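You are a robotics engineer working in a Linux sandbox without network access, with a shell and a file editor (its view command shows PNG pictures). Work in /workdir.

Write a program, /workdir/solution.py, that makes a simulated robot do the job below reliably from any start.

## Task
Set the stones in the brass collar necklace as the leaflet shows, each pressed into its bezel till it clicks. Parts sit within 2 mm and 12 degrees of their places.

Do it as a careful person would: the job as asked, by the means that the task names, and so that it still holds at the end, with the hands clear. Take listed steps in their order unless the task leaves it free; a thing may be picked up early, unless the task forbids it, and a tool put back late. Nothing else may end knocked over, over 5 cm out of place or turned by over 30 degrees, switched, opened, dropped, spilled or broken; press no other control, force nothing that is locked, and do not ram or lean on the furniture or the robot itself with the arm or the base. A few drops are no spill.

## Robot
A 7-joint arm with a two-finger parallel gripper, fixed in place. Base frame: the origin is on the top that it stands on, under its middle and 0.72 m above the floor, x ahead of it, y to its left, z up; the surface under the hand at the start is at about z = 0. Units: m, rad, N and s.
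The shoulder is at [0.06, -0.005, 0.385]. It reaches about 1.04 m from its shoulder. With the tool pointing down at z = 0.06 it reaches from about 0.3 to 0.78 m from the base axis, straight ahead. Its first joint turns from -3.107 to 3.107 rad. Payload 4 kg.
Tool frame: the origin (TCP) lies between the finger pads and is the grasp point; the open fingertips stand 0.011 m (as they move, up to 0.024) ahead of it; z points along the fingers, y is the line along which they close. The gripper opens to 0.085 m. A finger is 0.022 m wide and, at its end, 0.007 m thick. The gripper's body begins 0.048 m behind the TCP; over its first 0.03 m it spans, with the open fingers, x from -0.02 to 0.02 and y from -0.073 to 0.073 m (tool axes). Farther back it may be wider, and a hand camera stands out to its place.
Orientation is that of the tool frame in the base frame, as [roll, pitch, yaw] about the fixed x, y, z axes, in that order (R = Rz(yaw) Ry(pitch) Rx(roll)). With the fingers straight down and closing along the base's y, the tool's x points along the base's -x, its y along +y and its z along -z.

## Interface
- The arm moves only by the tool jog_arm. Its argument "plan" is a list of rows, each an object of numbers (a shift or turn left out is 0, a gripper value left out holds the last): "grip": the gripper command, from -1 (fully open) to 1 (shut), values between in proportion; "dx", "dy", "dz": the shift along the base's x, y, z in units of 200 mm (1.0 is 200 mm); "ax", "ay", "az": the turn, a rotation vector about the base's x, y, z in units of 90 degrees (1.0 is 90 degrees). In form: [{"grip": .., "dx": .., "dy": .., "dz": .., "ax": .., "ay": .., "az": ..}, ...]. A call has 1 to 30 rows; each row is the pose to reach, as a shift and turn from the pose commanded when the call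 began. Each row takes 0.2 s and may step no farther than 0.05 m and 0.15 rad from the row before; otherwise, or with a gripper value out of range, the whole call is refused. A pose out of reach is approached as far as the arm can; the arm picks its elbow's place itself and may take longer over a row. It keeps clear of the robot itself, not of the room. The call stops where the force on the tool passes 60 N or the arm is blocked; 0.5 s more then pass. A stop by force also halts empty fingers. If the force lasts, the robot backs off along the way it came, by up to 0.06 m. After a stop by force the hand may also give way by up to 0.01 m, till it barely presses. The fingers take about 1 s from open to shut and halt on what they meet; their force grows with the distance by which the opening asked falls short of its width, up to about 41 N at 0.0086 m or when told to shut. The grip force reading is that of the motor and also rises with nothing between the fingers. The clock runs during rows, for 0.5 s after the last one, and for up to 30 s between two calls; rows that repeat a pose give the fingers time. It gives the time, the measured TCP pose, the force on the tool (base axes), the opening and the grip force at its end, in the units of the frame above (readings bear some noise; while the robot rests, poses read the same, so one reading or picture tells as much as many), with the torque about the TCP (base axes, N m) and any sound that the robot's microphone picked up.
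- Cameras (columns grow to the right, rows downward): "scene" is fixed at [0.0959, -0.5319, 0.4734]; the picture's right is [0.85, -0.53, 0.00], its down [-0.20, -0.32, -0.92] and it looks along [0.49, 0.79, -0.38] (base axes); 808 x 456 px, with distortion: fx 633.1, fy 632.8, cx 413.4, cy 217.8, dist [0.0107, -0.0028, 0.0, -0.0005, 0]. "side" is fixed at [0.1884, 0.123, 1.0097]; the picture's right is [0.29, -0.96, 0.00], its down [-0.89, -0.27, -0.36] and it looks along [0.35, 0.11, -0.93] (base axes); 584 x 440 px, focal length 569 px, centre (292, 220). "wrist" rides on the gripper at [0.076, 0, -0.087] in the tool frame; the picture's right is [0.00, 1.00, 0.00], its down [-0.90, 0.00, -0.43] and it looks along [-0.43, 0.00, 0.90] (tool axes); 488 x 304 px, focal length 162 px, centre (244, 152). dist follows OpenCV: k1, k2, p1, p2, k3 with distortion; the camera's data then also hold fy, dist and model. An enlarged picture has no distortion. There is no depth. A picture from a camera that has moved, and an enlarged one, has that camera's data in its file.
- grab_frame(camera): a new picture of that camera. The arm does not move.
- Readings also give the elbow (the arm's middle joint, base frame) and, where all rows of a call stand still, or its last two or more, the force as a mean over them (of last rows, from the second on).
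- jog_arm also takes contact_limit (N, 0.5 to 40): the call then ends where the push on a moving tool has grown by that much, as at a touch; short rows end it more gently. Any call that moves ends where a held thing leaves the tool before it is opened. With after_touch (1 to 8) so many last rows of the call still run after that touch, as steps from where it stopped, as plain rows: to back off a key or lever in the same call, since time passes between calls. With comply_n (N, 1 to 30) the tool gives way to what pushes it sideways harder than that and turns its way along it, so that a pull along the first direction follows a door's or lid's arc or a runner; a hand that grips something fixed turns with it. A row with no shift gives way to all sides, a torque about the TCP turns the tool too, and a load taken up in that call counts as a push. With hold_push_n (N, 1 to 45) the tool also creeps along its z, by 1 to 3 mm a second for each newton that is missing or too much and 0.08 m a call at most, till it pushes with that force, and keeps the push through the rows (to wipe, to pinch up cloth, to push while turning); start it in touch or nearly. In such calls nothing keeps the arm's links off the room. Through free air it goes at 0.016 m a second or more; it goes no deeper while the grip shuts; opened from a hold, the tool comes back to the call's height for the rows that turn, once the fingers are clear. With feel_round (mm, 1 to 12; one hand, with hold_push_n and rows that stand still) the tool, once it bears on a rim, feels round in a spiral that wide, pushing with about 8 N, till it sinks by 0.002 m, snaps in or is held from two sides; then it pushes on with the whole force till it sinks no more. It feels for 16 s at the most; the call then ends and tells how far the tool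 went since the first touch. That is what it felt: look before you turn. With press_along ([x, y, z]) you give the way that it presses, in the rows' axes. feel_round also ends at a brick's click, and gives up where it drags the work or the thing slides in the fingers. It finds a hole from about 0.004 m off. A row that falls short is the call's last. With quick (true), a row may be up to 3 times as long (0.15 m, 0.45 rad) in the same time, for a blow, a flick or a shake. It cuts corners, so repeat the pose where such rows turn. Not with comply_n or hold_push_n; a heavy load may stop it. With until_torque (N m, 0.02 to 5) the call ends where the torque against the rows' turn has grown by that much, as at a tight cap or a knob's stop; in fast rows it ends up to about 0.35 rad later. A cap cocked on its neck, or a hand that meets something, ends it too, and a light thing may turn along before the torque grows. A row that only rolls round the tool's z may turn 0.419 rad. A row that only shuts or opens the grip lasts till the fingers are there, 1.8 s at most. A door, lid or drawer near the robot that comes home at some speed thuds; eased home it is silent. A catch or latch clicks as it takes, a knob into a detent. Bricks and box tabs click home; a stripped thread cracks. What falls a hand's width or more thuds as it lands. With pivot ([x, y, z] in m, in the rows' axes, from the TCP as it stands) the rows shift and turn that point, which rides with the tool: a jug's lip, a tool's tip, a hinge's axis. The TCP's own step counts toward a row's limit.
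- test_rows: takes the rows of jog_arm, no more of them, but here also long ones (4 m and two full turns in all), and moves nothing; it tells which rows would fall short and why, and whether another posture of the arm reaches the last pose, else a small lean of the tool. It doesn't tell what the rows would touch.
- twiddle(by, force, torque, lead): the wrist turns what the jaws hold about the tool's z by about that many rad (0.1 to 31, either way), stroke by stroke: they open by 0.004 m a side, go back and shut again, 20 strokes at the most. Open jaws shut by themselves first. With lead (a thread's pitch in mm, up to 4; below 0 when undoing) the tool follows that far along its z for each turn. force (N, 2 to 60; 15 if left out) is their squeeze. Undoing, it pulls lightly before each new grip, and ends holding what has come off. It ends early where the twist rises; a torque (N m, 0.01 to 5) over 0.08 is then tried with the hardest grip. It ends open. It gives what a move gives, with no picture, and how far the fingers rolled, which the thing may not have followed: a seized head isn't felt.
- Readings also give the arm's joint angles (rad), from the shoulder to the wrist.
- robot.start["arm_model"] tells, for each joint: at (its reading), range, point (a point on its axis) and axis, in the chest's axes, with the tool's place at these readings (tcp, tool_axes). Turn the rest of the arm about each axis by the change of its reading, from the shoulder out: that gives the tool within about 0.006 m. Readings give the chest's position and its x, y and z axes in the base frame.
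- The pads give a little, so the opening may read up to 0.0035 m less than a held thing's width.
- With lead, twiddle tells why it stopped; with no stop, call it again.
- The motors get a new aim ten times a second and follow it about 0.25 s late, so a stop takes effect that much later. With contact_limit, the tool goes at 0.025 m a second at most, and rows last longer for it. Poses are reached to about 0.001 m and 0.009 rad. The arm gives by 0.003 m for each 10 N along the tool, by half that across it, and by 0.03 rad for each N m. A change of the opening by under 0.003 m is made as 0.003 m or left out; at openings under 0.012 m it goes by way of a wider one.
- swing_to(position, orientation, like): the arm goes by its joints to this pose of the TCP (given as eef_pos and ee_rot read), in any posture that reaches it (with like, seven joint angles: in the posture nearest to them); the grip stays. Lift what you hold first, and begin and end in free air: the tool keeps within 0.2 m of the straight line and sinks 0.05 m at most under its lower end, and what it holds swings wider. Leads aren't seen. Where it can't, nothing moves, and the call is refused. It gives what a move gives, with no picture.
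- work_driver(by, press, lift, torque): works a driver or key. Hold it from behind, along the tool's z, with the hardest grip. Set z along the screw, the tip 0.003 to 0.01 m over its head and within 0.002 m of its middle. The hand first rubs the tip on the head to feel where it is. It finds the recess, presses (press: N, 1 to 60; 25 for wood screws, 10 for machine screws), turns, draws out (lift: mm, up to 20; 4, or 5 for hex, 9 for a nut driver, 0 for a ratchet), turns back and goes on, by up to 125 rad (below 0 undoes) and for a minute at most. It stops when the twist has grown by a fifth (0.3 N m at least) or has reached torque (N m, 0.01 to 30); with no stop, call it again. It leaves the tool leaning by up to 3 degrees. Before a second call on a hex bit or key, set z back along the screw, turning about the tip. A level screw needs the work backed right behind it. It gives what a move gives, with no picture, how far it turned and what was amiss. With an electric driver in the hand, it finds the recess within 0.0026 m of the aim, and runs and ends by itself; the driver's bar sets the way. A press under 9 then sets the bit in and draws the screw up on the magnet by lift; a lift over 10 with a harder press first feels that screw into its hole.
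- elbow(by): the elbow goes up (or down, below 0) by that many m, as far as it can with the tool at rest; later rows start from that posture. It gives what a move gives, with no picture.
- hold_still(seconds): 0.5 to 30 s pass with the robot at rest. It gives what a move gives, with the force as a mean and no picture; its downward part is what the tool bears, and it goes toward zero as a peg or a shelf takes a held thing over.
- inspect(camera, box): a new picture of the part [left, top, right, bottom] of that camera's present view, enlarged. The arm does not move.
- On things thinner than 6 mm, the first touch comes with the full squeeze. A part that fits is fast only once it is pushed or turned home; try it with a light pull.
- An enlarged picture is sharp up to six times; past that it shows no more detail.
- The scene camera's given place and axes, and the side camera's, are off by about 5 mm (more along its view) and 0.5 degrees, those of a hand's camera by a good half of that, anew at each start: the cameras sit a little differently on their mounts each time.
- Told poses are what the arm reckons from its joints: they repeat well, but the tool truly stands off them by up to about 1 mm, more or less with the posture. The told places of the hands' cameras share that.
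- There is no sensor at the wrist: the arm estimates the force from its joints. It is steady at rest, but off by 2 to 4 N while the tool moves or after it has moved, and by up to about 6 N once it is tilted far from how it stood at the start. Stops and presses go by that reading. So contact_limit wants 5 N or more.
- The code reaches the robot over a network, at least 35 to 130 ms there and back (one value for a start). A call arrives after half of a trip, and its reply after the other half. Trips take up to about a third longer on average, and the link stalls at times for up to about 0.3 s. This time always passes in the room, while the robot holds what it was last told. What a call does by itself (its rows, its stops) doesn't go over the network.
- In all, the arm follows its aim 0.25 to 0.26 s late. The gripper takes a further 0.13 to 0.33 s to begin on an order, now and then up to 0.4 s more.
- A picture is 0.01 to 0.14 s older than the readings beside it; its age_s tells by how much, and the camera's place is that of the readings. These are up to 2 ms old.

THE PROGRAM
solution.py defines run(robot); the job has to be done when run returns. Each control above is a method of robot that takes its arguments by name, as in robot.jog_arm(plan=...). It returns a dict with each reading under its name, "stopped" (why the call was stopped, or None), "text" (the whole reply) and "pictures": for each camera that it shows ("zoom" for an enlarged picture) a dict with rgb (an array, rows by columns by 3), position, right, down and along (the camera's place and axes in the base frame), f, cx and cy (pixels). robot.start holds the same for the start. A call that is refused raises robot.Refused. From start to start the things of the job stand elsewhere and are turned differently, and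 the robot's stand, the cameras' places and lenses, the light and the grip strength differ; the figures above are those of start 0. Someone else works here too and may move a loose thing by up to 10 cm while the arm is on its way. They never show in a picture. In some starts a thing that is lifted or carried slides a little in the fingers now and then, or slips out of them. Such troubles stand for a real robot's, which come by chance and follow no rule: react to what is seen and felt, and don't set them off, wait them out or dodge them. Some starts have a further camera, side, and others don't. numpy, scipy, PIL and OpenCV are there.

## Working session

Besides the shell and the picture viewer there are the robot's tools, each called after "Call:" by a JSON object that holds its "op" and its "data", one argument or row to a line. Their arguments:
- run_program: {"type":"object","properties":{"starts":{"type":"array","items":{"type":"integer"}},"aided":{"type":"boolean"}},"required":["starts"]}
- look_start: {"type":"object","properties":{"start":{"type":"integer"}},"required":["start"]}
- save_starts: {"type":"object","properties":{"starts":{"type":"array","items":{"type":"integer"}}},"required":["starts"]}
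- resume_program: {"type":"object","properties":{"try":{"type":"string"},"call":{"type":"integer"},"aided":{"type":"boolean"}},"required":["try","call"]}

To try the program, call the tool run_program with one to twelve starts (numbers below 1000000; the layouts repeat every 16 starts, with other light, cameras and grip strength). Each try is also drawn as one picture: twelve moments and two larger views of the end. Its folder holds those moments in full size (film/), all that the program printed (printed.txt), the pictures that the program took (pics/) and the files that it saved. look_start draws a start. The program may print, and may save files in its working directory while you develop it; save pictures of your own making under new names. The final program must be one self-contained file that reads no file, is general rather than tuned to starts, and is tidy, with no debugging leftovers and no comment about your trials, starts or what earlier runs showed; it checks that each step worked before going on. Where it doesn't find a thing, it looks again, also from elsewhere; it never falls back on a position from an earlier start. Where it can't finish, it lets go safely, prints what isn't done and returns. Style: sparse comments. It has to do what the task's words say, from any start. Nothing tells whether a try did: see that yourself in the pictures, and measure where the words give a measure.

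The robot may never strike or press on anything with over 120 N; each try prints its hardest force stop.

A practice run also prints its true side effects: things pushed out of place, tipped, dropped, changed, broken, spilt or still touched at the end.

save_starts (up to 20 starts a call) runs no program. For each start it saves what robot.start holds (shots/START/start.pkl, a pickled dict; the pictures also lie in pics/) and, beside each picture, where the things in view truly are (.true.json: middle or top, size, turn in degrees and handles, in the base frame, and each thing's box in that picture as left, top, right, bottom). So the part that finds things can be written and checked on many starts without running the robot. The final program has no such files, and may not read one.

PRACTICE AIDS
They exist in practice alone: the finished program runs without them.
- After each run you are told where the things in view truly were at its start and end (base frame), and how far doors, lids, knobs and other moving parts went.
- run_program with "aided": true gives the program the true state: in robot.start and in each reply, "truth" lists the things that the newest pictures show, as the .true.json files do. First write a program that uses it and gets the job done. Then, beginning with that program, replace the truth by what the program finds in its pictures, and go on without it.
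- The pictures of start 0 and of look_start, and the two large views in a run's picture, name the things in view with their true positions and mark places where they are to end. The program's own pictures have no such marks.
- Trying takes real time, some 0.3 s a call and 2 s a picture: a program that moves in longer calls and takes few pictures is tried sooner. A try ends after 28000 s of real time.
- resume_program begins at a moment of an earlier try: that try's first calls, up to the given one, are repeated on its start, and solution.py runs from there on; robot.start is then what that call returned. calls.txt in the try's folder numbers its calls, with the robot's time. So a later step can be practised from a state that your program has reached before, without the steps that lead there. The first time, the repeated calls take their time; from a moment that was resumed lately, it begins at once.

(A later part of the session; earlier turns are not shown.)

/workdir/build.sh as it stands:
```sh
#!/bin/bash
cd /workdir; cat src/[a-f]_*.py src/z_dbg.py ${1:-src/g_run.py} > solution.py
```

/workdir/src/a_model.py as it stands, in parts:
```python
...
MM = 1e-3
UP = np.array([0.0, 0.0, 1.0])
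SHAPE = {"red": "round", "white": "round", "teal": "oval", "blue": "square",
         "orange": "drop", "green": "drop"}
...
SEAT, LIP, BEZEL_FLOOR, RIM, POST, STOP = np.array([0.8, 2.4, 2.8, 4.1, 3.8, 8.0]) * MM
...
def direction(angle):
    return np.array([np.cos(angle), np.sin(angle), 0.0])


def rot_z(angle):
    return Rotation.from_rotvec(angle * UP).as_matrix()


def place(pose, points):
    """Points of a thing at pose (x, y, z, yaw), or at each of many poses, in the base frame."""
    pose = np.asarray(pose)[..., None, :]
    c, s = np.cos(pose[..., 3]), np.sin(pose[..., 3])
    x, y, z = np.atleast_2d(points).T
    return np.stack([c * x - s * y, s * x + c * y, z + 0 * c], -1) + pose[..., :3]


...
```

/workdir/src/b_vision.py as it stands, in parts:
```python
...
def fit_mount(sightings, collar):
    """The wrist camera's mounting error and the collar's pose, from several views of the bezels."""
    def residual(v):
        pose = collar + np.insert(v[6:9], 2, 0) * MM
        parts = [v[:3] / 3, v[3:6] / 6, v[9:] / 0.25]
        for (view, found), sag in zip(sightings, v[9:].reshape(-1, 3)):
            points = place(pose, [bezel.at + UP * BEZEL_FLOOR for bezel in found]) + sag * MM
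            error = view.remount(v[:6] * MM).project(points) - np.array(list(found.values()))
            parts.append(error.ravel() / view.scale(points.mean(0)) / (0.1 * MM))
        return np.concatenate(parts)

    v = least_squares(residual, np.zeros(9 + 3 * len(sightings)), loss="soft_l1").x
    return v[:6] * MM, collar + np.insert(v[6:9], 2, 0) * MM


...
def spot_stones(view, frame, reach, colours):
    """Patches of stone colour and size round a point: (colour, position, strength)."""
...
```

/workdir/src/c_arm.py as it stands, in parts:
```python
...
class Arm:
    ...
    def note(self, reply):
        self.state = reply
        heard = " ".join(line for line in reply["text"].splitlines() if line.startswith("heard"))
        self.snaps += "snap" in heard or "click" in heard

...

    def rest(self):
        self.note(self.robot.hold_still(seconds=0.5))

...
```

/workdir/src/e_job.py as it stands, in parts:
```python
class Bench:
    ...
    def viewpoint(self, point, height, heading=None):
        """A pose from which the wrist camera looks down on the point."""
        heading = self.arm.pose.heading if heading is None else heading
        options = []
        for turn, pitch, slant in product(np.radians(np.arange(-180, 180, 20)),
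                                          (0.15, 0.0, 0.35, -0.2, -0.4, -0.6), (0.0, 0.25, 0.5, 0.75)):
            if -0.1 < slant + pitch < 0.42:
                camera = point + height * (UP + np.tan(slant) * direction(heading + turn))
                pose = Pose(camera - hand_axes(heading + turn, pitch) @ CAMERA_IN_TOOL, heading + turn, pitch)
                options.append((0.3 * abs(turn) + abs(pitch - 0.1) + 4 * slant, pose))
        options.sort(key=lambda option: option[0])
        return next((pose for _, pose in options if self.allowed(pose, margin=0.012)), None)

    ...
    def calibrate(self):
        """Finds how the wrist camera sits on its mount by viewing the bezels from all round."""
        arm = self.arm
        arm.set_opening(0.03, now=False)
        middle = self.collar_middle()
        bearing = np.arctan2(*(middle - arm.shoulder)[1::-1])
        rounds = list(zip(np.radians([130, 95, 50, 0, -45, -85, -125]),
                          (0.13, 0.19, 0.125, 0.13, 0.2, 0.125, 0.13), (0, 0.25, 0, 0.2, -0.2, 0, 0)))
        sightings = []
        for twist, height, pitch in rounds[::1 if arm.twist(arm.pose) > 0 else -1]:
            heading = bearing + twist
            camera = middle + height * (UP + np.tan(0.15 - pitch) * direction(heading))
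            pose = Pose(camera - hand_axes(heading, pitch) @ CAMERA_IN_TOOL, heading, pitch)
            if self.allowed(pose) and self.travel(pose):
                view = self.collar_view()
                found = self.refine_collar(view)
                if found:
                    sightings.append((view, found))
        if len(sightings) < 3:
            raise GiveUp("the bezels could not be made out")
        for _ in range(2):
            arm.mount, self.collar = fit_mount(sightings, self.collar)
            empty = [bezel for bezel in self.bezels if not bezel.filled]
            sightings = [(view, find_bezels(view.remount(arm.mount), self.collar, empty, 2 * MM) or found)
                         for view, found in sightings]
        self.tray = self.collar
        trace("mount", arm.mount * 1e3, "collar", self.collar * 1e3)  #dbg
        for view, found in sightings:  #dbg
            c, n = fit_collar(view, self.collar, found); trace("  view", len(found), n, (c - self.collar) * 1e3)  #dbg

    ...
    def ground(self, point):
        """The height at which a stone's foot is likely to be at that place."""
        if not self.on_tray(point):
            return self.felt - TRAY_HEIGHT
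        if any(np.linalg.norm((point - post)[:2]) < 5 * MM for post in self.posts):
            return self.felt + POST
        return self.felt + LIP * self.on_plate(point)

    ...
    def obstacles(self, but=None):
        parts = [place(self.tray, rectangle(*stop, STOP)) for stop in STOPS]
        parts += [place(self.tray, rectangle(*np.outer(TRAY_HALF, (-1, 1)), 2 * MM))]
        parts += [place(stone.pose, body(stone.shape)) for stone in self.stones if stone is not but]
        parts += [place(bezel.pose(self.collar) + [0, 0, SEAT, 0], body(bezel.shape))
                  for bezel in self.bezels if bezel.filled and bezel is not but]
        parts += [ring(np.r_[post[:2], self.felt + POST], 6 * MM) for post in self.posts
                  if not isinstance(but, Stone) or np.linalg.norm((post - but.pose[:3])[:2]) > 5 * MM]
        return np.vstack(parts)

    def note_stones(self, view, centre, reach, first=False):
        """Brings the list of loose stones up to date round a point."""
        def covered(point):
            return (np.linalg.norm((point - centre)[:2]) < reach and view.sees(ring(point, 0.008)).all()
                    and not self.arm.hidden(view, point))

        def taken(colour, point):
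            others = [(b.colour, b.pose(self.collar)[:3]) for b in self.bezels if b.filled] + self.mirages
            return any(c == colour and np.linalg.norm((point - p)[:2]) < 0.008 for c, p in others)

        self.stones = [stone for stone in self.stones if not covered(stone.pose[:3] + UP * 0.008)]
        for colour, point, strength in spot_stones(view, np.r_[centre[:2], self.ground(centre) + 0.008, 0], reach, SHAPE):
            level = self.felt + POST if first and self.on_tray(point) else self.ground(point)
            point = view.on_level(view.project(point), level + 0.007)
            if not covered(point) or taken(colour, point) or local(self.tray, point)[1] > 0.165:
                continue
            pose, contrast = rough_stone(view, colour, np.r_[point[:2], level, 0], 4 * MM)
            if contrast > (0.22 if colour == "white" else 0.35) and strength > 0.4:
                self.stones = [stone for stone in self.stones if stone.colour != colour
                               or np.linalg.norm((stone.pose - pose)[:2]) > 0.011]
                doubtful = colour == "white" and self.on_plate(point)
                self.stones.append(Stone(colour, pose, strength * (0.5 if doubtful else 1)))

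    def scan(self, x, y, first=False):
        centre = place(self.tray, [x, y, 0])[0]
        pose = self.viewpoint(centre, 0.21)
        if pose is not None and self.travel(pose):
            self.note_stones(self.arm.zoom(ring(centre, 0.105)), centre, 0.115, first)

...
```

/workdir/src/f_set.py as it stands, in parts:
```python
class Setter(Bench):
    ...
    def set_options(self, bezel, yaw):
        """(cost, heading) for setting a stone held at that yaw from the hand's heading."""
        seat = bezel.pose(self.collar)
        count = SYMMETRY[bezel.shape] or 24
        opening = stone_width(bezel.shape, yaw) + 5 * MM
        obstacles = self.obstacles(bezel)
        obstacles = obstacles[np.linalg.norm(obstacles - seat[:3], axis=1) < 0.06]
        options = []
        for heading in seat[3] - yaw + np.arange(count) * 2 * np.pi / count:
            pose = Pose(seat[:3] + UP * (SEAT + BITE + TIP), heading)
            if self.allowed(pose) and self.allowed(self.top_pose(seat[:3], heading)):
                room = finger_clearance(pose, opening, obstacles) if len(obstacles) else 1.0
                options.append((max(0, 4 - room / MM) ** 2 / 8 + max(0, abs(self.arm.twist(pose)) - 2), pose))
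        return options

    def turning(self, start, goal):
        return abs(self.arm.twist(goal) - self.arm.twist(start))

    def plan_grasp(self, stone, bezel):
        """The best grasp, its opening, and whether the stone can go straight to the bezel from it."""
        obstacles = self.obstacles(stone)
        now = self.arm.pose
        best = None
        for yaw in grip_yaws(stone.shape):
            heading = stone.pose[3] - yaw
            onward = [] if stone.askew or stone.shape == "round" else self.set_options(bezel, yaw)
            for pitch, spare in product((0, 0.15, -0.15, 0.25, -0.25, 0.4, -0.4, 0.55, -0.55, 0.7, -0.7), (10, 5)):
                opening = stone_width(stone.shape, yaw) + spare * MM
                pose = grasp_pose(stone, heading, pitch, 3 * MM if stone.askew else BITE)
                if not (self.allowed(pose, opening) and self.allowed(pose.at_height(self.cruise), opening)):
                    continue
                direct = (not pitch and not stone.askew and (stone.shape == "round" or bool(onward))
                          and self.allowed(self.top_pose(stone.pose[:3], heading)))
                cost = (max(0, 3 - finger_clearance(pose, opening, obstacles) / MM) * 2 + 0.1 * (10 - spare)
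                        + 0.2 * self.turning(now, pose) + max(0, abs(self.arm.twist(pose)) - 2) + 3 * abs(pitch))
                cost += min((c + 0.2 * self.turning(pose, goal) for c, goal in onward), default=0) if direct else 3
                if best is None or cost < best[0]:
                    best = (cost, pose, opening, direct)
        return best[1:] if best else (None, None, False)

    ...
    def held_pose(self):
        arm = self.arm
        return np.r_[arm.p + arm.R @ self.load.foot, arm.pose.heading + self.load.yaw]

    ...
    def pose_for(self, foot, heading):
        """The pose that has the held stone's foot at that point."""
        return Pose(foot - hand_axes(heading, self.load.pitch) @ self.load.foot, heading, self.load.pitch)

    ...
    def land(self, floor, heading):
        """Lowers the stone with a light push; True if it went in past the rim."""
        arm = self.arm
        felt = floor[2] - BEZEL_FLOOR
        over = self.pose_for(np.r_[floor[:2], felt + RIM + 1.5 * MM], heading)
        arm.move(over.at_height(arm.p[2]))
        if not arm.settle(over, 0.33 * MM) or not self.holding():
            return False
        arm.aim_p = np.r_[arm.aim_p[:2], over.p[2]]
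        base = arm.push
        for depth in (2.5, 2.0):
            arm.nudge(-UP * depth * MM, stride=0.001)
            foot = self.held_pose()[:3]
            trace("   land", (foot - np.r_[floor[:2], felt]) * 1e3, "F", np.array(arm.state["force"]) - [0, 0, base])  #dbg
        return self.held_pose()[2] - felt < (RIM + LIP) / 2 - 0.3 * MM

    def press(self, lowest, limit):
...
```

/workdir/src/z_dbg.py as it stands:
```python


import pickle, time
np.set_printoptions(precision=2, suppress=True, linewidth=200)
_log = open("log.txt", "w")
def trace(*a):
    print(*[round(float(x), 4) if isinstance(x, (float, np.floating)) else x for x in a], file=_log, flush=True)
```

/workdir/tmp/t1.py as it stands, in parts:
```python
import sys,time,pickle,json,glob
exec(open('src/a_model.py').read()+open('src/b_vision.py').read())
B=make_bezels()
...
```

```bash
cd /workdir; L=runs/013_start4/log.txt; wc $L; grep -v '^   press' $L | head -130 | cut -c1-170
```

```text
  475  4822 26083 runs/013_start4/log.txt
refine 0.8595 13 [0.55 0.13 0.02 3.93]
felt 0.0245 [-4.0, -0.2, 8.1]
refine 0.7944 14 [0.55 0.13 0.02 3.92]
refine 0.8639 14 [0.55 0.13 0.02 3.92]
refine 0.7073 12 [0.55 0.13 0.02 3.92]
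refine 0.6844 11 [0.55 0.13 0.02 3.92]
refine 0.8385 15 [0.55 0.13 0.02 3.92]
refine 0.7486 14 [0.55 0.13 0.02 3.92]
refine 0.6815 12 [0.55 0.14 0.02 3.92]
mount [-2.02 -1.06 -2.24  4.9   1.07 -2.58] collar [ 550.34  133.78   24.5  3922.08]
  view 14 14 [ 0.03 -0.12  0.    0.21]
  view 14 13 [-0.08  0.18  0.    1.32]
  view 12 12 [-0.06 -0.21  0.   -0.19]
  view 11 11 [0.07 0.04 0.   0.59]
  view 15 15 [ 0.66 -0.25  0.   -0.68]
  view 14 14 [-0.16  0.18  0.   -0.14]
  view 12 12 [-0.05  0.04  0.   -0.68]
survey 14 [('red', -200.0, -43.0), ('red', -144.0, -104.0), ('white', -255.0, -103.0), ('white', -200.0, 17.0), ('teal', -255.0, -43.0), ('teal', -200.0, -104.0), ('blue'
58 PICK red [-66.2   4.2] attempt 0
  top [-144.7  -103.59    3.8 ] 135.3 edges 1.0
  slant [ 0.32  0.09 -0.45] z 3.3532 miss 0.3342 yaw 0.0 edges 1.0 con 0.823
  grasp twist -106 pitch 0.0 opening 0.024 direct True
  closed 14.0 of 13.97 foot [ 0.56  0.   29.45] F 25.8 [-1.5, 0.4, 1.3]
  held [ 0.37 -0.18 -0.  ] 0.0 edges 0.9821
  collar shift [-0.05  0.32 -0.  ]
  aim [ 0.29  0.24 -1.11] miss 0.3923 held [-0.29  0.01  0.  ] 0.0 edges 0.9821
   settle 0 [ 0.19 -0.12  0.03] [0. 0. 0.]
   land [0.   0.4  3.36] F [-0.9  0.  -1.1]
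   land [0.44 0.45 3.26] F [-2.6 -0.9  3. ]
  collar shift [-0.41 -0.07 -0.  ]
  aim [ 0.4   0.35 -1.27] miss 0.5481 held [-0.34  0.    0.  ] 0.0 edges 1.0
   settle 0 [0.19 0.12 0.18] [0. 0. 0.]
   land [-0.5   0.06  3.62] F [-0.1  0.  -0.3]
   land [0.04 0.22 3.52] F [-0.9 -0.1  3.2]
  collar shift [-0.02  0.02 -0.  ]
  aim [ 0.23  0.21 -0.49] miss 0.3078 held [-0.39  0.01  0.  ] 0.0 edges 1.0
   settle 2 [-0.01 -0.31  0.16] [ 0.15 -0.25 -0.08]
   land [-0.21  0.29  2.94] F [-2.2 -1.4 -0.9]
   land [0.14 0.44 2.64] F [-1.3 -1.4  2. ]
  DONE
125 PICK white [-48.1 -13.9] attempt 0
  top [-200.43   16.44    3.8 ] 135.3 edges 1.0
  slant [ 0.05  0.05 -0.24] z 3.5607 miss 0.0719 yaw 0.0 edges 1.0 con 0.6185
  grasp twist -67 pitch 0.0 opening 0.024 direct True
  closed 14.0 of 13.9704 foot [ 0.5   0.   29.64] F 25.8 [-0.3, -0.2, 1.3]
  held [-0.23 -0.33  0.  ] 0.0 edges 0.9286
  collar shift [-0.91 -0.15 -0.  ]
  aim [ 0.25  0.38 -0.82] miss 0.4649 held [-0.01 -0.02  0.  ] 0.0 edges 0.9821
   settle 0 [-0.2   0.05 -0.08] [0. 0. 0.]
   land [0.24 0.14 3.18] F [-1.7 -0.6 -0.4]
   land [0.3  0.28 2.98] F [-1.5 -0.9  3.5]
  collar shift [-0.16  0.18 -0.  ]
  aim [ 0.14  0.16 -1.6 ] miss 0.2372 held [-0.02  0.02 -0.  ] 0.0 edges 0.9643
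   settle 0 [-0.07  0.22 -0.26] [0. 0. 0.]
   land [-0.25  0.18  3.97] F [ 2.  -0.8  0.6]
   land [-0.07  0.4   3.87] F [ 0.3 -1.6  6.2]
  collar shift [ 0.03 -0.1  -0.  ]
  aim [ 0.29  0.45 -0.9 ] miss 0.5399 held [-0.09 -0.03  0.  ] 0.0 edges 0.9821
   settle 0 [-0.09  0.    0.04] [0. 0. 0.]
   land [0.01 0.04 3.06] F [-1.   0.3  1.1]
   land [0.41 0.14 2.96] F [-1.4 -0.1  5.1]
  collar shift [ 0.07 -0.07 -0.  ]
  aim [ 0.28  0.43 -0.8 ] miss 0.5253 held [-0.07 -0.    0.  ] 0.0 edges 0.9821
   settle 0 [ 0.17 -0.18 -0.16] [0. 0. 0.]
   land [-0.3   0.35  3.36] F [-2.7  1.2 -1.1]
   land [0.05 0.42 3.06] F [-3.6  1.6  3.4]
  collar shift [ 0.1   0.05 -0.  ]
  aim [ 0.28  0.46 -0.21] miss 0.5423 held [-0.1  -0.03  0.  ] 0.0 edges 0.9821
   settle 3 [ 0.27 -0.2   0.43] [ 0.37 -0.   -0.04]
   land [0.15 0.34 2.77] F [-1.4 -0.2 -1.5]
   land [0.15 0.34 2.57] F [-1.6 -0.9  1. ]
  DONE
215 PICK red [-25.3 -25.5] attempt 0
  top [-199.97  -43.49    3.8 ] 135.3 edges 1.0
  slant [ 0.07  0.28 -0.17] z 3.6255 miss 0.2921 yaw 0.0 edges 1.0 con 0.9267
  grasp twist -42 pitch 0.0 opening 0.024 direct True
  closed 14.0 of 13.9734 foot [ 0.31 -0.   28.97] F 25.8 [-0.8, -0.4, 1.7]
  held [-0.1  -0.12  0.  ] 0.0 edges 0.9821
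  collar shift [-0.02 -0.08 -0.  ]
  aim [ 0.11  0.31 -1.01] miss 0.34 held [-0.03  0.04 -0.  ] 0.0 edges 1.0
   settle 1 [-0.11 -0.25 -0.34] [ 0.12 -0.14  0.03]
   land [-0.25  0.27  3.44] F [-0.4 -0.7  0.9]
   land [0.07 0.33 3.24] F [-1.4 -0.7  5.5]
  collar shift [-0.05  0.07 -0.  ]
  aim [ 0.11  0.32 -0.9 ] miss 0.3523 held [-0.08  0.03  0.  ] 0.0 edges 1.0
   settle 2 [ 0.04 -0.17 -0.12] [ 0.28 -0.29  0.06]
   land [-0.2   0.29  3.32] F [-0.2 -1.8  0.8]
   land [0.11 0.45 3.12] F [-1.6 -2.7  4.8]
  collar shift [-0.1  -0.12 -0.  ]
  aim [ 0.17  0.51 -1.3 ] miss 0.5488 held [-0.07  0.04  0.  ] 0.0 edges 1.0
   settle 3 [-0.1   0.    0.08] [ 0.48 -0.08 -0.15]
   land [0.14 0.12 3.32] F [-2.2 -0.2  1.6]
   land [0.06 0.18 3.32] F [-2.9 -0.4  5.1]
  collar shift [ 0.12 -0.05 -0.  ]
  aim [ 0.19  0.63 -0.59] miss 0.6647 held [-0.07 -0.02  0.  ] 0.0 edges 1.0
   settle 1 [ 0.14 -0.13 -0.52] [ 0.29 -0.13  0.15]
   land [-0.09  0.45  3.32] F [ 0.2 -0.6  0.5]
   land [0.02 0.41 3.02] F [-1.3 -0.7  4.6]
  collar shift [-0.16  0.47 -0.  ]
  aim [ 0.01 -0.05 -0.89] miss 0.0553 held [-0.07  0.02  0.  ] 0.0 edges 0.9821
   settle 3 [0.19 0.17 0.49] [ 0.39 -0.48 -0.3 ]
   land [0.26 0.11 3.31] F [-0.2 -2.  -0.1]
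   land [0.36 0.21 3.21] F [-1.  -2.5  3.4]
  put down [ 0.17  0.36 -0.57] [-2.2, 0.7, 6.0] None
318 PICK red [-25.3 -25.5] attempt 1
  top [-0.14 34.65  0.  ] 135.2 edges 1.0
  slant [ 0.1   0.4  -0.79] z -0.7946 miss 0.4234 yaw 0.0 edges 1.0 con 0.9059
  grasp twist -27 pitch 0.0 opening 0.024 direct True
  closed 14.0 of 13.9711 foot [-0.33  0.   28.89] F 25.6 [-0.9, -0.8, 1.5]
  held [-0.32 -0.21  0.  ] 0.0 edges 0.9821
  collar shift [ 0.08 -0.39 -0.  ]
  aim [ 0.02  0.52 -0.84] miss 0.5273 held [0.03 0.03 0.  ] 0.0 edges 0.9821
   settle 1 [ 0.17 -0.3   0.16] [-0.21  0.04  0.1 ]
   land [-0.07  0.25  2.84] F [0.4 0.  0.8]
   land [-0.01  0.25  2.84] F [-0.5 -0.2  4.4]
  DONE
356 PICK white [  0.  -29.5] attempt 0
  top [145.02 -41.79   3.8 ] 135.3 edges 1.0
  slant [ 0.07  0.26 -0.17] z 3.6255 miss 0.2708 yaw 0.0 edges 1.0 con 0.5891
  grasp twist -25 pitch 0.0 opening 0.024 direct True
  closed 14.0 of 13.9711 foot [-0.32  0.   28.97] F 25.8 [-2.1, -1.3, 0.3]
  held [-0.25 -0.15  0.  ] 0.0 edges 0.9821
  collar shift [ 0.42  0.03 -0.  ]
  aim [-0.    0.09 -0.79] miss 0.1056 held [ 0.1  -0.29 -0.  ] 0.0 edges 0.9464
   settle 0 [-0.28  0.16  0.68] [0. 0. 0.]
   land [-0.   -0.2   3.22] F [-1.2 -1.5  0.3]
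   land [-0.   -0.1   3.22] F [-2.2 -2.1  3.9]
  collar shift [-0.1 -0.2 -0. ]
  aim [-0.05  0.28 -0.89] miss 0.2955 held [ 0.07 -0.24  0.  ] 0.0 edges 0.9643
   settle 0 [-0.03  0.05 -0.22] [0. 0. 0.]
```

```bash
cd /workdir; L=runs/013_start4/log.txt; grep -A7 -m3 '^   press' $L | grep press | cut -c1-80 | head -12; sed -n '/^356 PICK/,$p' $L | grep -v '^   press\|settle\|collar shift' | awk '/land/{n++; if(n%2)next} {print}' | cut -c1-120 | tail -n 150
```

```text
   press 31.5 [-2.9, -2.1, 6.6] 0
   press 31.5 [-2.9, -2.5, 9.3] 0
   press 31.5 [-4.3, -2.9, 13.3] 0
   press 31.4 [-5.7, -3.2, 16.7] 0
   press 28.9 [-5.7, -3.3, 16.1] 1
   land [ 0.58 -0.21  3.76] F [-3.9 -2.3  3.3]
  aim [-0.04 -0.01 -0.69] miss 0.055 held [-0.01 -0.18 -0.  ] 2.4 edges 0.9464
   land [0.48 0.07 2.83] F [-1.8 -0.3  3.8]
  DONE
790 PICK blue [-34.5 -53.9] attempt 0
  top [-255.71   16.53    3.8 ] 179.7 edges 1.0
  slant [-0.42  0.44  0.13] z 3.9312 miss 0.6086 yaw 0.5806 edges 1.0 con 0.3841
  grasp twist 22 pitch 0.15 opening 0.026 direct False
  closed 16.0 of 16.0048 foot [-6.25 -0.   26.93] F 25.3 [-1.2, -0.7, 0.6]
  put down [ 0.76  0.02 -0.17] [-0.9, 0.4, 1.4] stopped in row 9: the force on the tool changed by as much as was asked;
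812 PICK blue [-34.5 -53.9] attempt 1
  top [-0.22 35.76  0.  ] 164.4 edges 1.0
  slant [-0.25  0.44 -0.85] z -0.8521 miss 0.5172 yaw 0.2445 edges 1.0 con 0.3437
  grasp twist 17 pitch 0.0 opening 0.026 direct True
  closed 16.0 of 16.0057 foot [-0.49 -0.   29.65] F 26.0 [-1.5, -1.1, 1.4]
  held [-0.14 -0.19 -0.  ] -0.2 edges 1.0
  aim [ 0.17  0.15 -0.43] miss 0.2349 held [-0.34  0.04 -0.  ] 0.4 edges 1.0
   land [0.38 0.01 2.38] F [-1.5  0.8  3.5]
  DONE
849 PICK teal [  0.  -59.5] attempt 0
  top [-255.08  -43.63    3.8 ] 179.9 edges 1.0
  slant [ 0.48  0.47 -0.27] z 3.5311 miss 0.6711 yaw -0.3361 edges 1.0 con 0.6647
  grasp twist -77 pitch 0.15 opening 0.028 direct False
  closed 17.9 of 17.9627 foot [-6.04 -0.   26.86] F 25.8 [-1.3, 0.8, 1.4]
  put down [-0.15  0.08 -0.66] [-0.2, 1.1, 0.6] stopped in row 9: the force on the tool changed by as much as was asked;
870 PICK teal [  0.  -59.5] attempt 1
  top [ 0.25 35.15  0.  ] 179.8 edges 1.0
  slant [ 0.2   0.21 -0.66] z -0.6563 miss 0.2966 yaw 0.5806 edges 1.0 con 0.8311
  grasp twist -57 pitch 0.0 opening 0.028 direct True
  closed 17.9 of 17.9671 foot [ 0.67  0.   30.16] F 26.0 [-2.1, -1.9, 0.3]
  held [-0.03 -0.2  -0.  ] -0.9 edges 0.9821
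  aim [ 0.19  0.14 -0.88] miss 0.248 held [-0.51 -0.02  0.  ] 1.3 edges 0.9643
   land [ 0.3  -0.09  2.73] F [-2.6  0.3  5. ]
  DONE
913 PICK blue [ 34.5 -53.9] attempt 0
  top [200.08 -41.49   3.8 ] 179.6 edges 1.0
  slant [ 0.35  0.36 -0.59] z 3.2109 miss 0.5099 yaw 1.2681 edges 1.0 con 0.4824
  grasp twist -50 pitch 0.0 opening 0.026 direct True
  closed 16.0 of 16.0135 foot [ 0.02  0.   29.39] F 25.9 [-0.6, -1.4, -1.9]
  held [-0.28 -0.15  0.  ] -0.4 edges 0.9643
  aim [ 0.04  0.02 -0.6 ] miss 0.0608 held [ 0.01 -0.02  0.  ] -0.3 edges 0.9821
   land [0.35 0.18 2.71] F [-1.1 -1.7  4.3]
  DONE
952 PICK teal [ 65.7 -38.1] attempt 0
  top [ 255.19 -101.1     3.8 ] -179.6 edges 1.0
  route 4 0.0907
  slant [ 0.29  0.3  -0.12] z 3.6784 miss 0.4161 yaw -4.1177 edges 0.9821 con 0.6506
  grasp twist -44 pitch -0.15 opening 0.028 direct False
  closed 17.9 of 17.9634 foot [ 5.93  0.   27.03] F 25.3 [-1.5, -0.5, 0.3]
  put down [ 0.22 -0.   -0.31] [-1.7, -1.5, 0.6] stopped in row 9: the force on the tool changed by as much as was asked
977 PICK teal [ 65.7 -38.1] attempt 1
  top [ 0.1  34.62  0.  ] 179.3 edges 1.0
  slant [ 0.17  0.19 -1.06] z -1.0606 miss 0.2678 yaw -0.2139 edges 1.0 con 0.8039
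  grasp twist -58 pitch 0.0 opening 0.028 direct True
  closed 17.9 of 17.9632 foot [ 1.02  0.   29.57] F 26.3 [-0.3, 0.5, -0.9]
  held [-0.45 -0.21 -0.  ] -1.1 edges 1.0
  aim [ 0.33  0.31 -0.47] miss 0.4555 held [-0.06  0.06 -0.  ] 0.7 edges 1.0
   land [-0.07  0.31  2.4 ] F [-4.2 -0.3  3.9]
  DONE
1014 PICK orange [-35. -88.] attempt 0
  top [254.65 -41.02   3.8 ] -0.3 edges 1.0
  slant [-0.18 -0.19 -0.72] z 3.0823 miss 0.2809 yaw 0.3973 edges 1.0 con 0.9196
  grasp twist 138 pitch 0.0 opening 0.028 direct True
  closed 17.9 of 17.9687 foot [-0.14  0.   29.52] F 25.5 [0.1, -1.2, 0.4]
  held [-0.5  -0.28 -0.  ] 0.8 edges 1.0
  aim [-0.09 -0.04 -1.07] miss 0.1275 held [-0.08 -0.02 -0.  ] -0.2 edges 0.9286
   land [ 0.28 -0.07  2.85] F [-1.  -3.3  3. ]
  DONE
1054 PICK green [  0.  -92.2] attempt 0
  top [-145.67  -42.86    3.8 ] 0.1 edges 1.0
  slant [-0.49 -0.48 -0.44] z 3.3589 miss 0.6917 yaw -0.3056 edges 1.0 con 0.9317
  grasp twist 110 pitch 0.0 opening 0.028 direct True
  closed 17.9 of 17.9714 foot [-0.38  0.   29.34] F 26.1 [-3.0, -2.4, 0.2]
  held [-0.39 -0.27 -0.  ] -1.8 edges 0.9643
  aim [-0.26 -0.23 -0.76] miss 0.3619 held [-0.3   0.13 -0.  ] 1.9 edges 0.9821
   land [0.1  0.12 2.42] F [-2.5 -1.4  4. ]
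  DONE
  search orange [ 0.03 -0.09]
1089 PICK orange [ 35. -88.] attempt 0
  top [ 144.69 -101.74    0.  ] -0.4 edges 1.0
  slant [-0.49 -0.33  3.7 ] z 3.7004 miss 0.4593 yaw 0.1833 edges 1.0 con 0.8264
  grasp twist 108 pitch -0.15 opening 0.028 direct False
  closed 17.9 of 17.9715 foot [ 1.68 -0.   27.45] F 25.5 [-0.6, 0.0, -1.5]
  put down [-0.14  0.67 -0.1 ] [-1.5, 0.0, 1.6] stopped in row 9: the force on the tool changed by as much as was asked;
1109 PICK orange [ 35. -88.] attempt 1
  top [-0.26 34.94  0.  ] 0.7 edges 1.0
  slant [-0.12 -0.14 -0.55] z -0.5539 miss 0.1893 yaw -0.7639 edges 1.0 con 0.8091
  grasp twist 119 pitch -0.15 opening 0.028 direct False
  closed 17.9 of 17.9709 foot [ 1.97  0.   27.57] F 25.8 [-0.7, -1.2, 0.0]
  put down [ 0.15 -0.06 -0.35] [-2.9, 0.0, 0.4] stopped in row 9: the force on the tool changed by as much as was asked;
1128 PICK orange [ 35. -88.] attempt 2
  top [-0.1 35.2  0. ] 0.8 edges 1.0
  slant [-0.3  -0.32 -0.55] z -0.5499 miss 0.4475 yaw 0.0 edges 1.0 con 0.8148
  grasp twist 119 pitch -0.15 opening 0.028 direct False
  closed 17.9 of 17.9727 foot [ 2.46  0.   28.1 ] F 26.2 [-1.4, -0.5, -0.3]
  put down [-0.03 -0.07 -0.45] [-1.2, -0.8, -0.2] stopped in row 9: the force on the tool changed by as much as was aske
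1148 PICK orange [ 35. -88.] attempt 3
  top [ 0.06 35.43  0.  ] 0.3 edges 1.0
  slant [-0.24 -0.25 -0.69] z -0.69 miss 0.3591 yaw 0.0 edges 1.0 con 0.7968
  grasp twist 118 pitch -0.15 opening 0.028 direct False
  closed 17.9 of 17.9691 foot [ 1.94 -0.   27.41] F 25.9 [-0.6, 0.5, 1.7]
  put down [-0.14  0.04 -1.19] [-1.5, -1.5, 1.0] stopped in row 9: the force on the tool changed by as much as was asked
1167 PICK orange [ 35. -88.] attempt 4
  top [ 0.15 34.92  0.  ] 0.0 edges 1.0
  slant [-0.03 -0.03 -0.11] z -0.1124 miss 0.0479 yaw -0.1222 edges 1.0 con 0.8195
  grasp twist 118 pitch -0.15 opening 0.028 direct False
  closed 17.9 of 17.972 foot [ 2.16  0.   27.7 ] F 25.9 [-0.9, 1.6, 0.4]
  put down [ 0.53  0.16 -0.21] [-2.9, -0.8, 1.3] stopped in row 9: the force on the tool changed by as much as was asked
1186 PICK orange [ 35. -88.] attempt 5
  top [-0.72 35.29  0.  ] 0.3 edges 1.0
  slant [-0.27 -0.27 -0.26] z -0.2643 miss 0.3827 yaw 0.2139 edges 1.0 con 0.8064
  grasp twist 118 pitch -0.15 opening 0.028 direct False
  closed 17.9 of 17.9747 foot [ 2.24  0.   27.53] F 25.7 [-0.8, -0.4, 0.3]
  put down [-0.24 -0.57 -0.26] [-2.2, -0.1, 1.5] stopped in row 9: the force on the tool changed by as much as was asked
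1204 PICK orange [ 35. -88.] attempt 6
  top [ 0.53 35.52  0.  ] -0.4 edges 1.0
  slant [-0.2  -0.2  -0.13] z -0.1256 miss 0.2823 yaw -0.5195 edges 1.0 con 0.8077
  grasp twist 118 pitch -0.15 opening 0.028 direct False
  closed 17.9 of 17.9687 foot [ 1.76 -0.   27.78] F 25.5 [-2.5, -0.9, 1.4]
  put down [-0.17 -0.13 -0.03] [-1.6, -0.8, 2.1] stopped in row 9: the force on the tool changed by as much as was asked
1223 PICK orange [ 35. -88.] attempt 7
  top [ 0.16 35.37  0.  ] -0.5 edges 1.0
  slant [-0.25 -0.25 -0.25] z -0.2471 miss 0.3523 yaw 0.1833 edges 1.0 con 0.8101
  grasp twist 118 pitch -0.15 opening 0.028 direct False
  closed 17.9 of 17.9719 foot [ 1.1  -0.   26.79] F 26.0 [-1.2, -2.0, 1.4]
  put down [-0.43  0.11 -0.35] [-1.4, 0.0, 0.9] stopped in row 9: the force on the tool changed by as much as was asked;
1242 PICK orange [ 35. -88.] attempt 8
  top [ 0.32 34.92  0.  ] 0.5 edges 1.0
  slant [-0.11 -0.12 -0.43] z -0.4338 miss 0.166 yaw -0.1833 edges 1.0 con 0.8152
  grasp twist 119 pitch -0.15 opening 0.028 direct False
  closed 17.9 of 17.9687 foot [ 1.64  0.   27.7 ] F 26.2 [-2.2, 0.5, 1.6]
  put down [ 0.4   1.1  -0.43] [-1.0, -0.4, 1.3] stopped in row 9: the force on the tool changed by as much as was asked
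1260 PICK orange [ 35. -88.] attempt 9
  top [-1.07 34.59  0.  ] -0.6 edges 1.0
  slant [-0.27 -0.27 -0.2 ] z -0.2037 miss 0.3819 yaw 0.2445 edges 1.0 con 0.811
  grasp twist 117 pitch -0.15 opening 0.028 direct False
  closed 17.9 of 17.9687 foot [ 1.91  0.   27.53] F 25.4 [-2.7, -0.4, 2.6]
  put down [ 0.1  -0.2  -0.41] [-0.1, 0.7, 1.1] stopped in row 9: the force on the tool changed by as much as was asked;
1279 PICK orange [ 35. -88.] attempt 10
  top [ 0.83 36.21  0.  ] 0.9 edges 1.0
  slant [-0.29 -0.31 -0.4 ] z -0.4016 miss 0.4274 yaw 0.0 edges 1.0 con 0.8102
  grasp twist 119 pitch -0.15 opening 0.028 direct False
  closed 17.9 of 17.9687 foot [ 2.23  0.   27.88] F 25.9 [-1.4, -1.8, 0.6]
  put down [-0.49 -0.61 -0.5 ] [-0.8, -0.3, 0.8] stopped in row 9: the force on the tool changed by as much as was asked
1297 PICK orange [ 35. -88.] attempt 11
  top [ 0.78 35.62  0.  ] 1.2 edges 1.0
  slant [-0.14 -0.15 -0.46] z -0.4563 miss 0.2087 yaw 0.0306 edges 1.0 con 0.8098
  grasp twist 119 pitch -0.15 opening 0.028 direct False
  closed 17.9 of 17.9687 foot [ 3.12 -0.   27.8 ] F 25.6 [-1.8, -0.4, 0.1]
  put down [ 0.38  0.43 -0.75] [-0.9, -0.5, 0.5] stopped in row 9: the force on the tool changed by as much as was asked
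```

```bash
cd /workdir; python3 - <<'E'
def sub(f,a,b,n=1):
    s=open(f).read(); assert a in s,(f,a); open(f,'w').write(s.replace(a,b) if n==0 else s.replace(a,b,n))
J='src/e_job.py'; F='src/f_set.py'; V='src/b_vision.py'
sub(J,"for stone in self.stones if stone is not but]","for stone in self.stones\n                  if stone is not but and stone.strength > 0.5]")
sub(J,"for colour, point, strength in spot_stones(view, np.r_[centre[:2], self.ground(centre) + 0.008, 0], reach, SHAPE):",
"wanted = sorted({bezel.colour for bezel in self.bezels if not bezel.filled})\n        for colour, point, strength in spot_stones(view, np.r_[centre[:2], self.ground(centre) + 0.008, 0], reach, wanted):")
sub(J,"self.viewpoint(centre, 0.21)","self.viewpoint(centre, 0.24)")
sub(J,"(0.15, 0.0, 0.35, -0.2, -0.4, -0.6)","(0.1, 0.0, 0.3, -0.2, -0.4, -0.6)")
sub(J,'''        rounds = list(zip(np.radians([130, 95, 50, 0, -45, -85, -125]),
                          (0.13, 0.19, 0.125, 0.13, 0.2, 0.125, 0.13), (0, 0.25, 0, 0.2, -0.2, 0, 0)))
        sightings = []
        for twist, height, pitch in rounds[::1 if arm.twist(arm.pose) > 0 else -1]:
            heading = bearing + twist
            camera = middle + height * (UP + np.tan(0.15 - pitch) * direction(heading))
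''','''        # Twist in degrees, pitch, and the camera's place from the middle, in the heading's axes.
        stations = [(125, 0, (0.0, 0.0, 0.14)), (115, 0, (0.07, 0.04, 0.15)), (60, 0.25, (-0.03, -0.04, 0.16)),
                    (10, 0, (0.07, -0.04, 0.15)), (0, 0, (0.0, 0.03, 0.14)), (-55, -0.2, (0.1, 0.0, 0.17)),
                    (-65, 0, (0.0, -0.03, 0.14)), (-120, 0, (0.07, 0.04, 0.15))]
        sightings = []
        for twist, pitch, offset in stations[::1 if arm.twist(arm.pose) > 0 else -1]:
            heading = bearing + np.radians(twist)
            camera = middle + rot_z(heading) @ offset
''')
sub(V,'''        parts = [v[:3] / 3, v[3:6] / 6, v[9:] / 0.25]
        for (view, found), sag in zip(sightings, v[9:].reshape(-1, 3)):
            points = place(pose, [bezel.at + UP * BEZEL_FLOOR for bezel in found]) + sag * MM
''','''        parts = [v[:3] / 3, v[3:6] / 6, v[9:10] / 5, v[10:] / 0.2]
        for (view, found), sag in zip(sightings, v[10:].reshape(-1, 3)):
            points = place(pose, [bezel.at * (1 + v[9] * MM) + UP * BEZEL_FLOOR for bezel in found]) + sag * MM
''')
sub(V,"np.zeros(9 + 3 * len(sightings)), loss=\"soft_l1\").x\n","np.zeros(10 + 3 * len(sightings)), loss=\"soft_l1\").x\n    trace('  scale', v[9])  #dbg\n")
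sub(V,"/ (0.1 * MM))\n        return np.concatenate","/ (0.2 * MM))\n        return np.concatenate")
sub(F,"options.append((max(0, 4 - room / MM) ** 2 / 8 + max(0, abs(self.arm.twist(pose)) - 2), pose))",
"options.append((np.log1p(max(0, 4 - room / MM) ** 2 / 8) + max(0, abs(self.arm.twist(pose)) - 2), pose))")
sub(F,"cost += min((c + 0.2 * self.turning(pose, goal) for c, goal in onward), default=0) if direct else 3",
"cost += min((c + 0.2 * self.turning(pose, goal) for c, goal in onward), default=0) if direct else 6")
sub(F,"        felt = floor[2] - BEZEL_FLOOR\n        over = self.pose_for(np.r_[floor[:2], felt + RIM + 1.5 * MM], heading)\n",
"        felt = self.felt\n        floor = floor + TEST_OFFSET(heading)  #dbg\n        over = self.pose_for(np.r_[floor[:2], felt + RIM + 1.5 * MM], heading)\n")
sub(F,'''        return self.held_pose()[2] - felt < (RIM + LIP) / 2 - 0.3 * MM
''','''        if self.held_pose()[2] - felt > (RIM + LIP) / 2 - 0.3 * MM:
            arm.feel_round(3, 10)
            trace("   felt round", (self.held_pose()[:3] - np.r_[floor[:2], felt]) * 1e3, arm.state["stopped"], [l for l in arm.state["text"].splitlines() if l.split(":")[0] not in arm.state or "heard" in l or "feel" in l])  #dbg
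        return self.held_pose()[2] - felt < (RIM + LIP) / 2
''')
sub('src/c_arm.py','''    def rest(self):''','''    def feel_round(self, reach, force):
        rows = [{"grip": self.grip}] * 3
        self.note(self.robot.jog_arm(plan=rows, hold_push_n=force, feel_round=reach))
        self.aim_p = self.p

    def rest(self):''')
E
cat >> src/z_dbg.py <<'E'
_n = [0]
def TEST_OFFSET(heading):
    _n[0] += 1
    d = direction(heading + _n[0] * 2.0) * (1.0, 1.4, 1.8)[_n[0] % 3] * MM
    trace("   OFFSET", d * 1e3)
    return d
E
./build.sh
```

```text
(no output)
```

Call:
{"op": "run_program", "data": {
  "starts": [4]
}}

```text
start 4: the program ran to its end; ended at 2402 s after 1994 calls; force stops 2, the hardest at 66 N; side effects: none; picture: runs/014_start4/film.png
truly, at the start (base frame, m): red round stone middle [0.581, 0.309, 0.034], turned -135.0 degrees; white round stone middle [0.418, 0.061, 0.034], turned -135.0 degrees; red round stone middle [0.337, 0.065, 0.034], turned -135.0 degrees; white round stone middle [0.704, 0.263, 0.034], turned -135.0 degrees; red round stone middle [0.662, 0.305, 0.034], turned -135.0 degrees; white round stone middle [0.658, 0.387, 0.034], turned -135.0 degrees; red round stone middle [0.421, -0.02, 0.034], turned -135.0 degrees; teal oval stone middle [0.298, 0.026, 0.034], turned -135.0 degrees; blue square stone middle [0.379, 0.023, 0.034], turned -135.0 degrees; teal oval stone middle [0.619, 0.348, 0.034], turned -135.0 degrees; blue square stone middle [0.743, 0.302, 0.034], turned -135.0 degrees; teal oval stone middle [0.701, 0.344, 0.034], turned -135.0 degrees; orange drop stone middle [0.375, 0.104, 0.034], turned -135.0 degrees; green drop stone middle [0.623, 0.266, 0.034], turned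 -135.0 degrees; orange drop stone middle [0.34, -0.016, 0.034], turned -135.0 degrees; brass collar middle [0.551, 0.133, 0.027], turned -135.0 degrees
truly, at the end (base frame, m): red round stone middle [0.599, 0.18, 0.031], turned -103.0 degrees; white round stone middle [0.573, 0.179, 0.031], turned -88.0 degrees; red round stone middle [0.549, 0.171, 0.031], turned -72.0 degrees; white round stone middle [0.61, 0.109, 0.031], turned -90.0 degrees; red round stone middle [0.576, 0.082, 0.03], turned 10.0 degrees; white round stone middle [0.529, 0.155, 0.031], turned -72.0 degrees; red round stone middle [0.514, 0.134, 0.031], turned -106.0 degrees; teal oval stone middle [0.298, 0.026, 0.034], turned -135.0 degrees; blue square stone middle [0.535, 0.197, 0.031], turned -135.0 degrees; teal oval stone middle [0.568, 0.209, 0.031], turned -134.0 degrees; blue square stone middle [0.488, 0.145, 0.034], turned -174.0 degrees; teal oval stone middle [0.495, -0.007, 0.033], turned -45.0 degrees; orange drop stone middle [0.691, 0.195, 0.03], turned -126.0 degrees; green drop stone middle [0.483, 0.198, 0.031], turned -132.0 degrees; orange drop stone middle [0.709, 0.203, 0.03], turned -120.0 degrees; collar necklace project board middle [0.553, 0.132, 0.016], turned -135.0 degrees
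done 7
```

```bash
cd /workdir; L=$(ls -d runs/*_start4 | tail -1)/log.txt; grep -A9 '^mount' $L | cut -c1-100; grep scale $L;  grep  'PICK\|OFFSET\|land\|felt round\|DONE\|FILLED\|top press\|LOST\|put down' $L | awk '/land/{n++; if(n%2)next} {print}' | cut -c1-330 | head -70
```

```text
mount [-2.05 -1.3  -2.96  1.6   2.38 -6.58] collar [ 550.57  133.78   24.6  3926.12]
  view 12 12 [-0.06  0.06  0.    0.57]
  view 14 14 [-0.24  0.04  0.    0.41]
  view 14 14 [-0.03  0.08  0.    1.07]
  view 11 11 [-0.06  0.07  0.   -2.42]
  view 12 12 [0.04 0.11 0.   0.03]
  view 15 15 [-0.16 -0.01  0.   -0.41]
  view 13 13 [-0.28  0.08  0.    0.31]
  view 11 11 [-0.05  0.41  0.    0.02]
survey 15 [('blue', -256.0, 18.0), ('green', -144.0, -43.0), ('red', -200.0, -43.0), ('red', -144.0,
  scale 3.2384
  scale 3.3456
61 PICK red [-66.2   4.2] attempt 0
   OFFSET [0.49 1.31 0.  ]
   land [-0.13  0.07  2.05] F [-1.8  0.   3.8]
  DONE
104 PICK white [-48.1 -13.9] attempt 0
  LOST 0.0 [-199.74   17.37   54.  ] None
117 PICK white [-48.1 -13.9] attempt 1
  LOST 0.0 [-254.65 -102.88   52.8 ] stopped in row 2: the held thing left the tool; the commanded pose is now the measured one
132 PICK white [-48.1 -13.9] attempt 2
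   OFFSET [-1.7  -0.59  0.  ]
   land [ 0.13 -0.15  2.41] F [-0.6 -0.7  1. ]
  DONE
170 PICK red [-25.3 -25.5] attempt 0
  LOST 0.0 [-199.41  -43.44   50.8 ] stopped in row 2: the held thing left the tool; the commanded pose is now the measured one
183 PICK red [-25.3 -25.5] attempt 1
   OFFSET [ 0.85 -0.52  0.  ]
   land [ 0.22 -0.12  2.92] F [-1.2 -1.4  4.3]
  DONE
251 PICK white [  0.  -29.5] attempt 0
   OFFSET [-0.55  1.29  0.  ]
   land [ 0.65 -0.07  2.65] F [-0.9 -1.1  3.6]
  DONE
295 PICK red [ 25.3 -25.5] attempt 0
   OFFSET [-0.82 -1.6   0.  ]
  LOST 0.0 [ 25.3 -25.   36. ] None
340 PICK red [ 25.3 -25.5] attempt 1
345 PICK red [ 25.3 -25.5] attempt 2
  LOST 0.0 [-222.31  -53.92   53.6 ] stopped in row 2: the held thing left the tool; the commanded pose is now the measured one
361 PICK red [ 25.3 -25.5] attempt 3
  LOST 0.0 [-223.23  -52.72   53.5 ] stopped in row 2: the held thing left the tool; the commanded pose is now the measured one
377 PICK red [ 25.3 -25.5] attempt 4
  put down [-0.08  0.17  2.53] [-1.6, -0.6, 0.8] stopped in row 8: the force on the tool changed by as much as was asked; the commanded pose now lies on the row's line, as far along as the tool got
441 PICK red [ 25.3 -25.5] attempt 5
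  put down [0.36 0.27 2.34] [-1.5, 1.3, 3.3] stopped in row 7: the force on the tool changed by as much as was asked; the commanded pose now lies on the row's line, as far along as the tool got
504 PICK red [ 25.3 -25.5] attempt 6
  put down [-0.58 -0.67  2.08] [-2.0, -1.5, 2.3] stopped in row 8: the force on the tool changed by as much as was asked; the commanded pose now lies on the row's line, as far along as the tool got
568 PICK red [ 25.3 -25.5] attempt 7
  put down [-0.25  0.66  1.95] [-2.6, -0.8, 0.8] stopped in row 9: the force on the tool changed by as much as was asked; the commanded pose now lies on the row's line, as far along as the tool got
631 PICK red [ 25.3 -25.5] attempt 8
  LOST 0.0 [-0.85 35.44 54.2 ] stopped in row 2: the held thing left the tool; the commanded pose is now the measured one
647 PICK red [ 25.3 -25.5] attempt 9
  LOST 0.0 [-2.33 36.78 54.5 ] stopped in row 2: the held thing left the tool; the commanded pose is now the measured one
664 PICK red [ 25.3 -25.5] attempt 10
  put down [-0.07  0.05  1.74] [-0.8, -1.4, 1.5] stopped in row 8: the force on the tool changed by as much as was asked; the commanded pose now lies on the row's line, as far along as the tool got
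728 PICK red [ 25.3 -25.5] attempt 11
  LOST 0.0 [-0.35 34.94 52.3 ] stopped in row 2: the held thing left the tool; the commanded pose is now the measured one
741 PICK white [ 48.1 -13.9] attempt 0
754 PICK white [ 48.1 -13.9] attempt 1
  put down [1.4  0.08 6.73] [0.6, -0.2, 1.2] stopped in row 7: the force on the tool changed by as much as was asked; the commanded pose now lies on the row's line, as far along as the tool got
775 PICK white [ 48.1 -13.9] attempt 2
  put down [-0.29 -0.37  2.27] [-1.3, -1.3, 2.7] stopped in row 8: the force on the tool changed by as much as was asked; the commanded pose now lies on the row's line, as far along as the tool got
801 PICK white [ 48.1 -13.9] attempt 3
  LOST 0.0 [-23.    61.65  54.2 ] stopped in row 2: the held thing left the tool; the commanded pose is now the measured one
818 PICK white [ 48.1 -13.9] attempt 4
  LOST 0.0 [-22.72  61.93  54.4 ] stopped in row 2: the held thing left the tool; the commanded pose is now the measured one
834 PICK white [ 48.1 -13.9] attempt 5
  LOST 0.0 [-23.29  62.36  53.9 ] stopped in row 2: the held thing left the tool; the commanded pose is now the measured one
852 PICK white [ 48.1 -13.9] attempt 6
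   OFFSET [ 0.84 -0.54  0.  ]
   land [-0.15 -0.11  3.23] F [-1.3 -0.8  6.5]
   felt round [ 0.33 -0.29  8.94] stopped in row 3: the force on the tool passed its limit at 60 N (the readings are from after the stop); the commanded pose is now the measured one []
  LOST 0.0 [ 45.86 -11.9   38.7 ] stopped in row 3: the force on the tool passed its limit at 60 N (the readings are from after the stop); the commanded pose is now the measured one
921 PICK white [ 48.1 -13.9] attempt 7
  put down [-0.35  0.16  2.39] [-1.2, -0.5, 0.6] stopped in row 9: the force on the tool changed by as much as was asked; the commanded pose now lies on the row's line, as far along as the tool got
944 PICK white [ 48.1 -13.9] attempt 8
  put down [ 0.05 -0.03  2.97] [-1.5, -0.2, 1.4] stopped in row 8: the force on the tool changed by as much as was asked; the commanded pose now lies on the row's line, as far along as the tool got
963 PICK white [ 48.1 -13.9] attempt 9
  put down [-0.05 -0.12  2.77] [-2.0, -0.5, 0.1] stopped in row 9: the force on the tool changed by as much as was asked; the commanded pose now lies on the row's line, as far along as the tool got
983 PICK white [ 48.1 -13.9] attempt 10
  put down [0.65 0.07 3.4 ] [-2.3, 1.4, 2.9] stopped in row 7: the force on the tool changed by as much as was asked; the commanded pose now lies on the row's line, as far along as the tool got
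```

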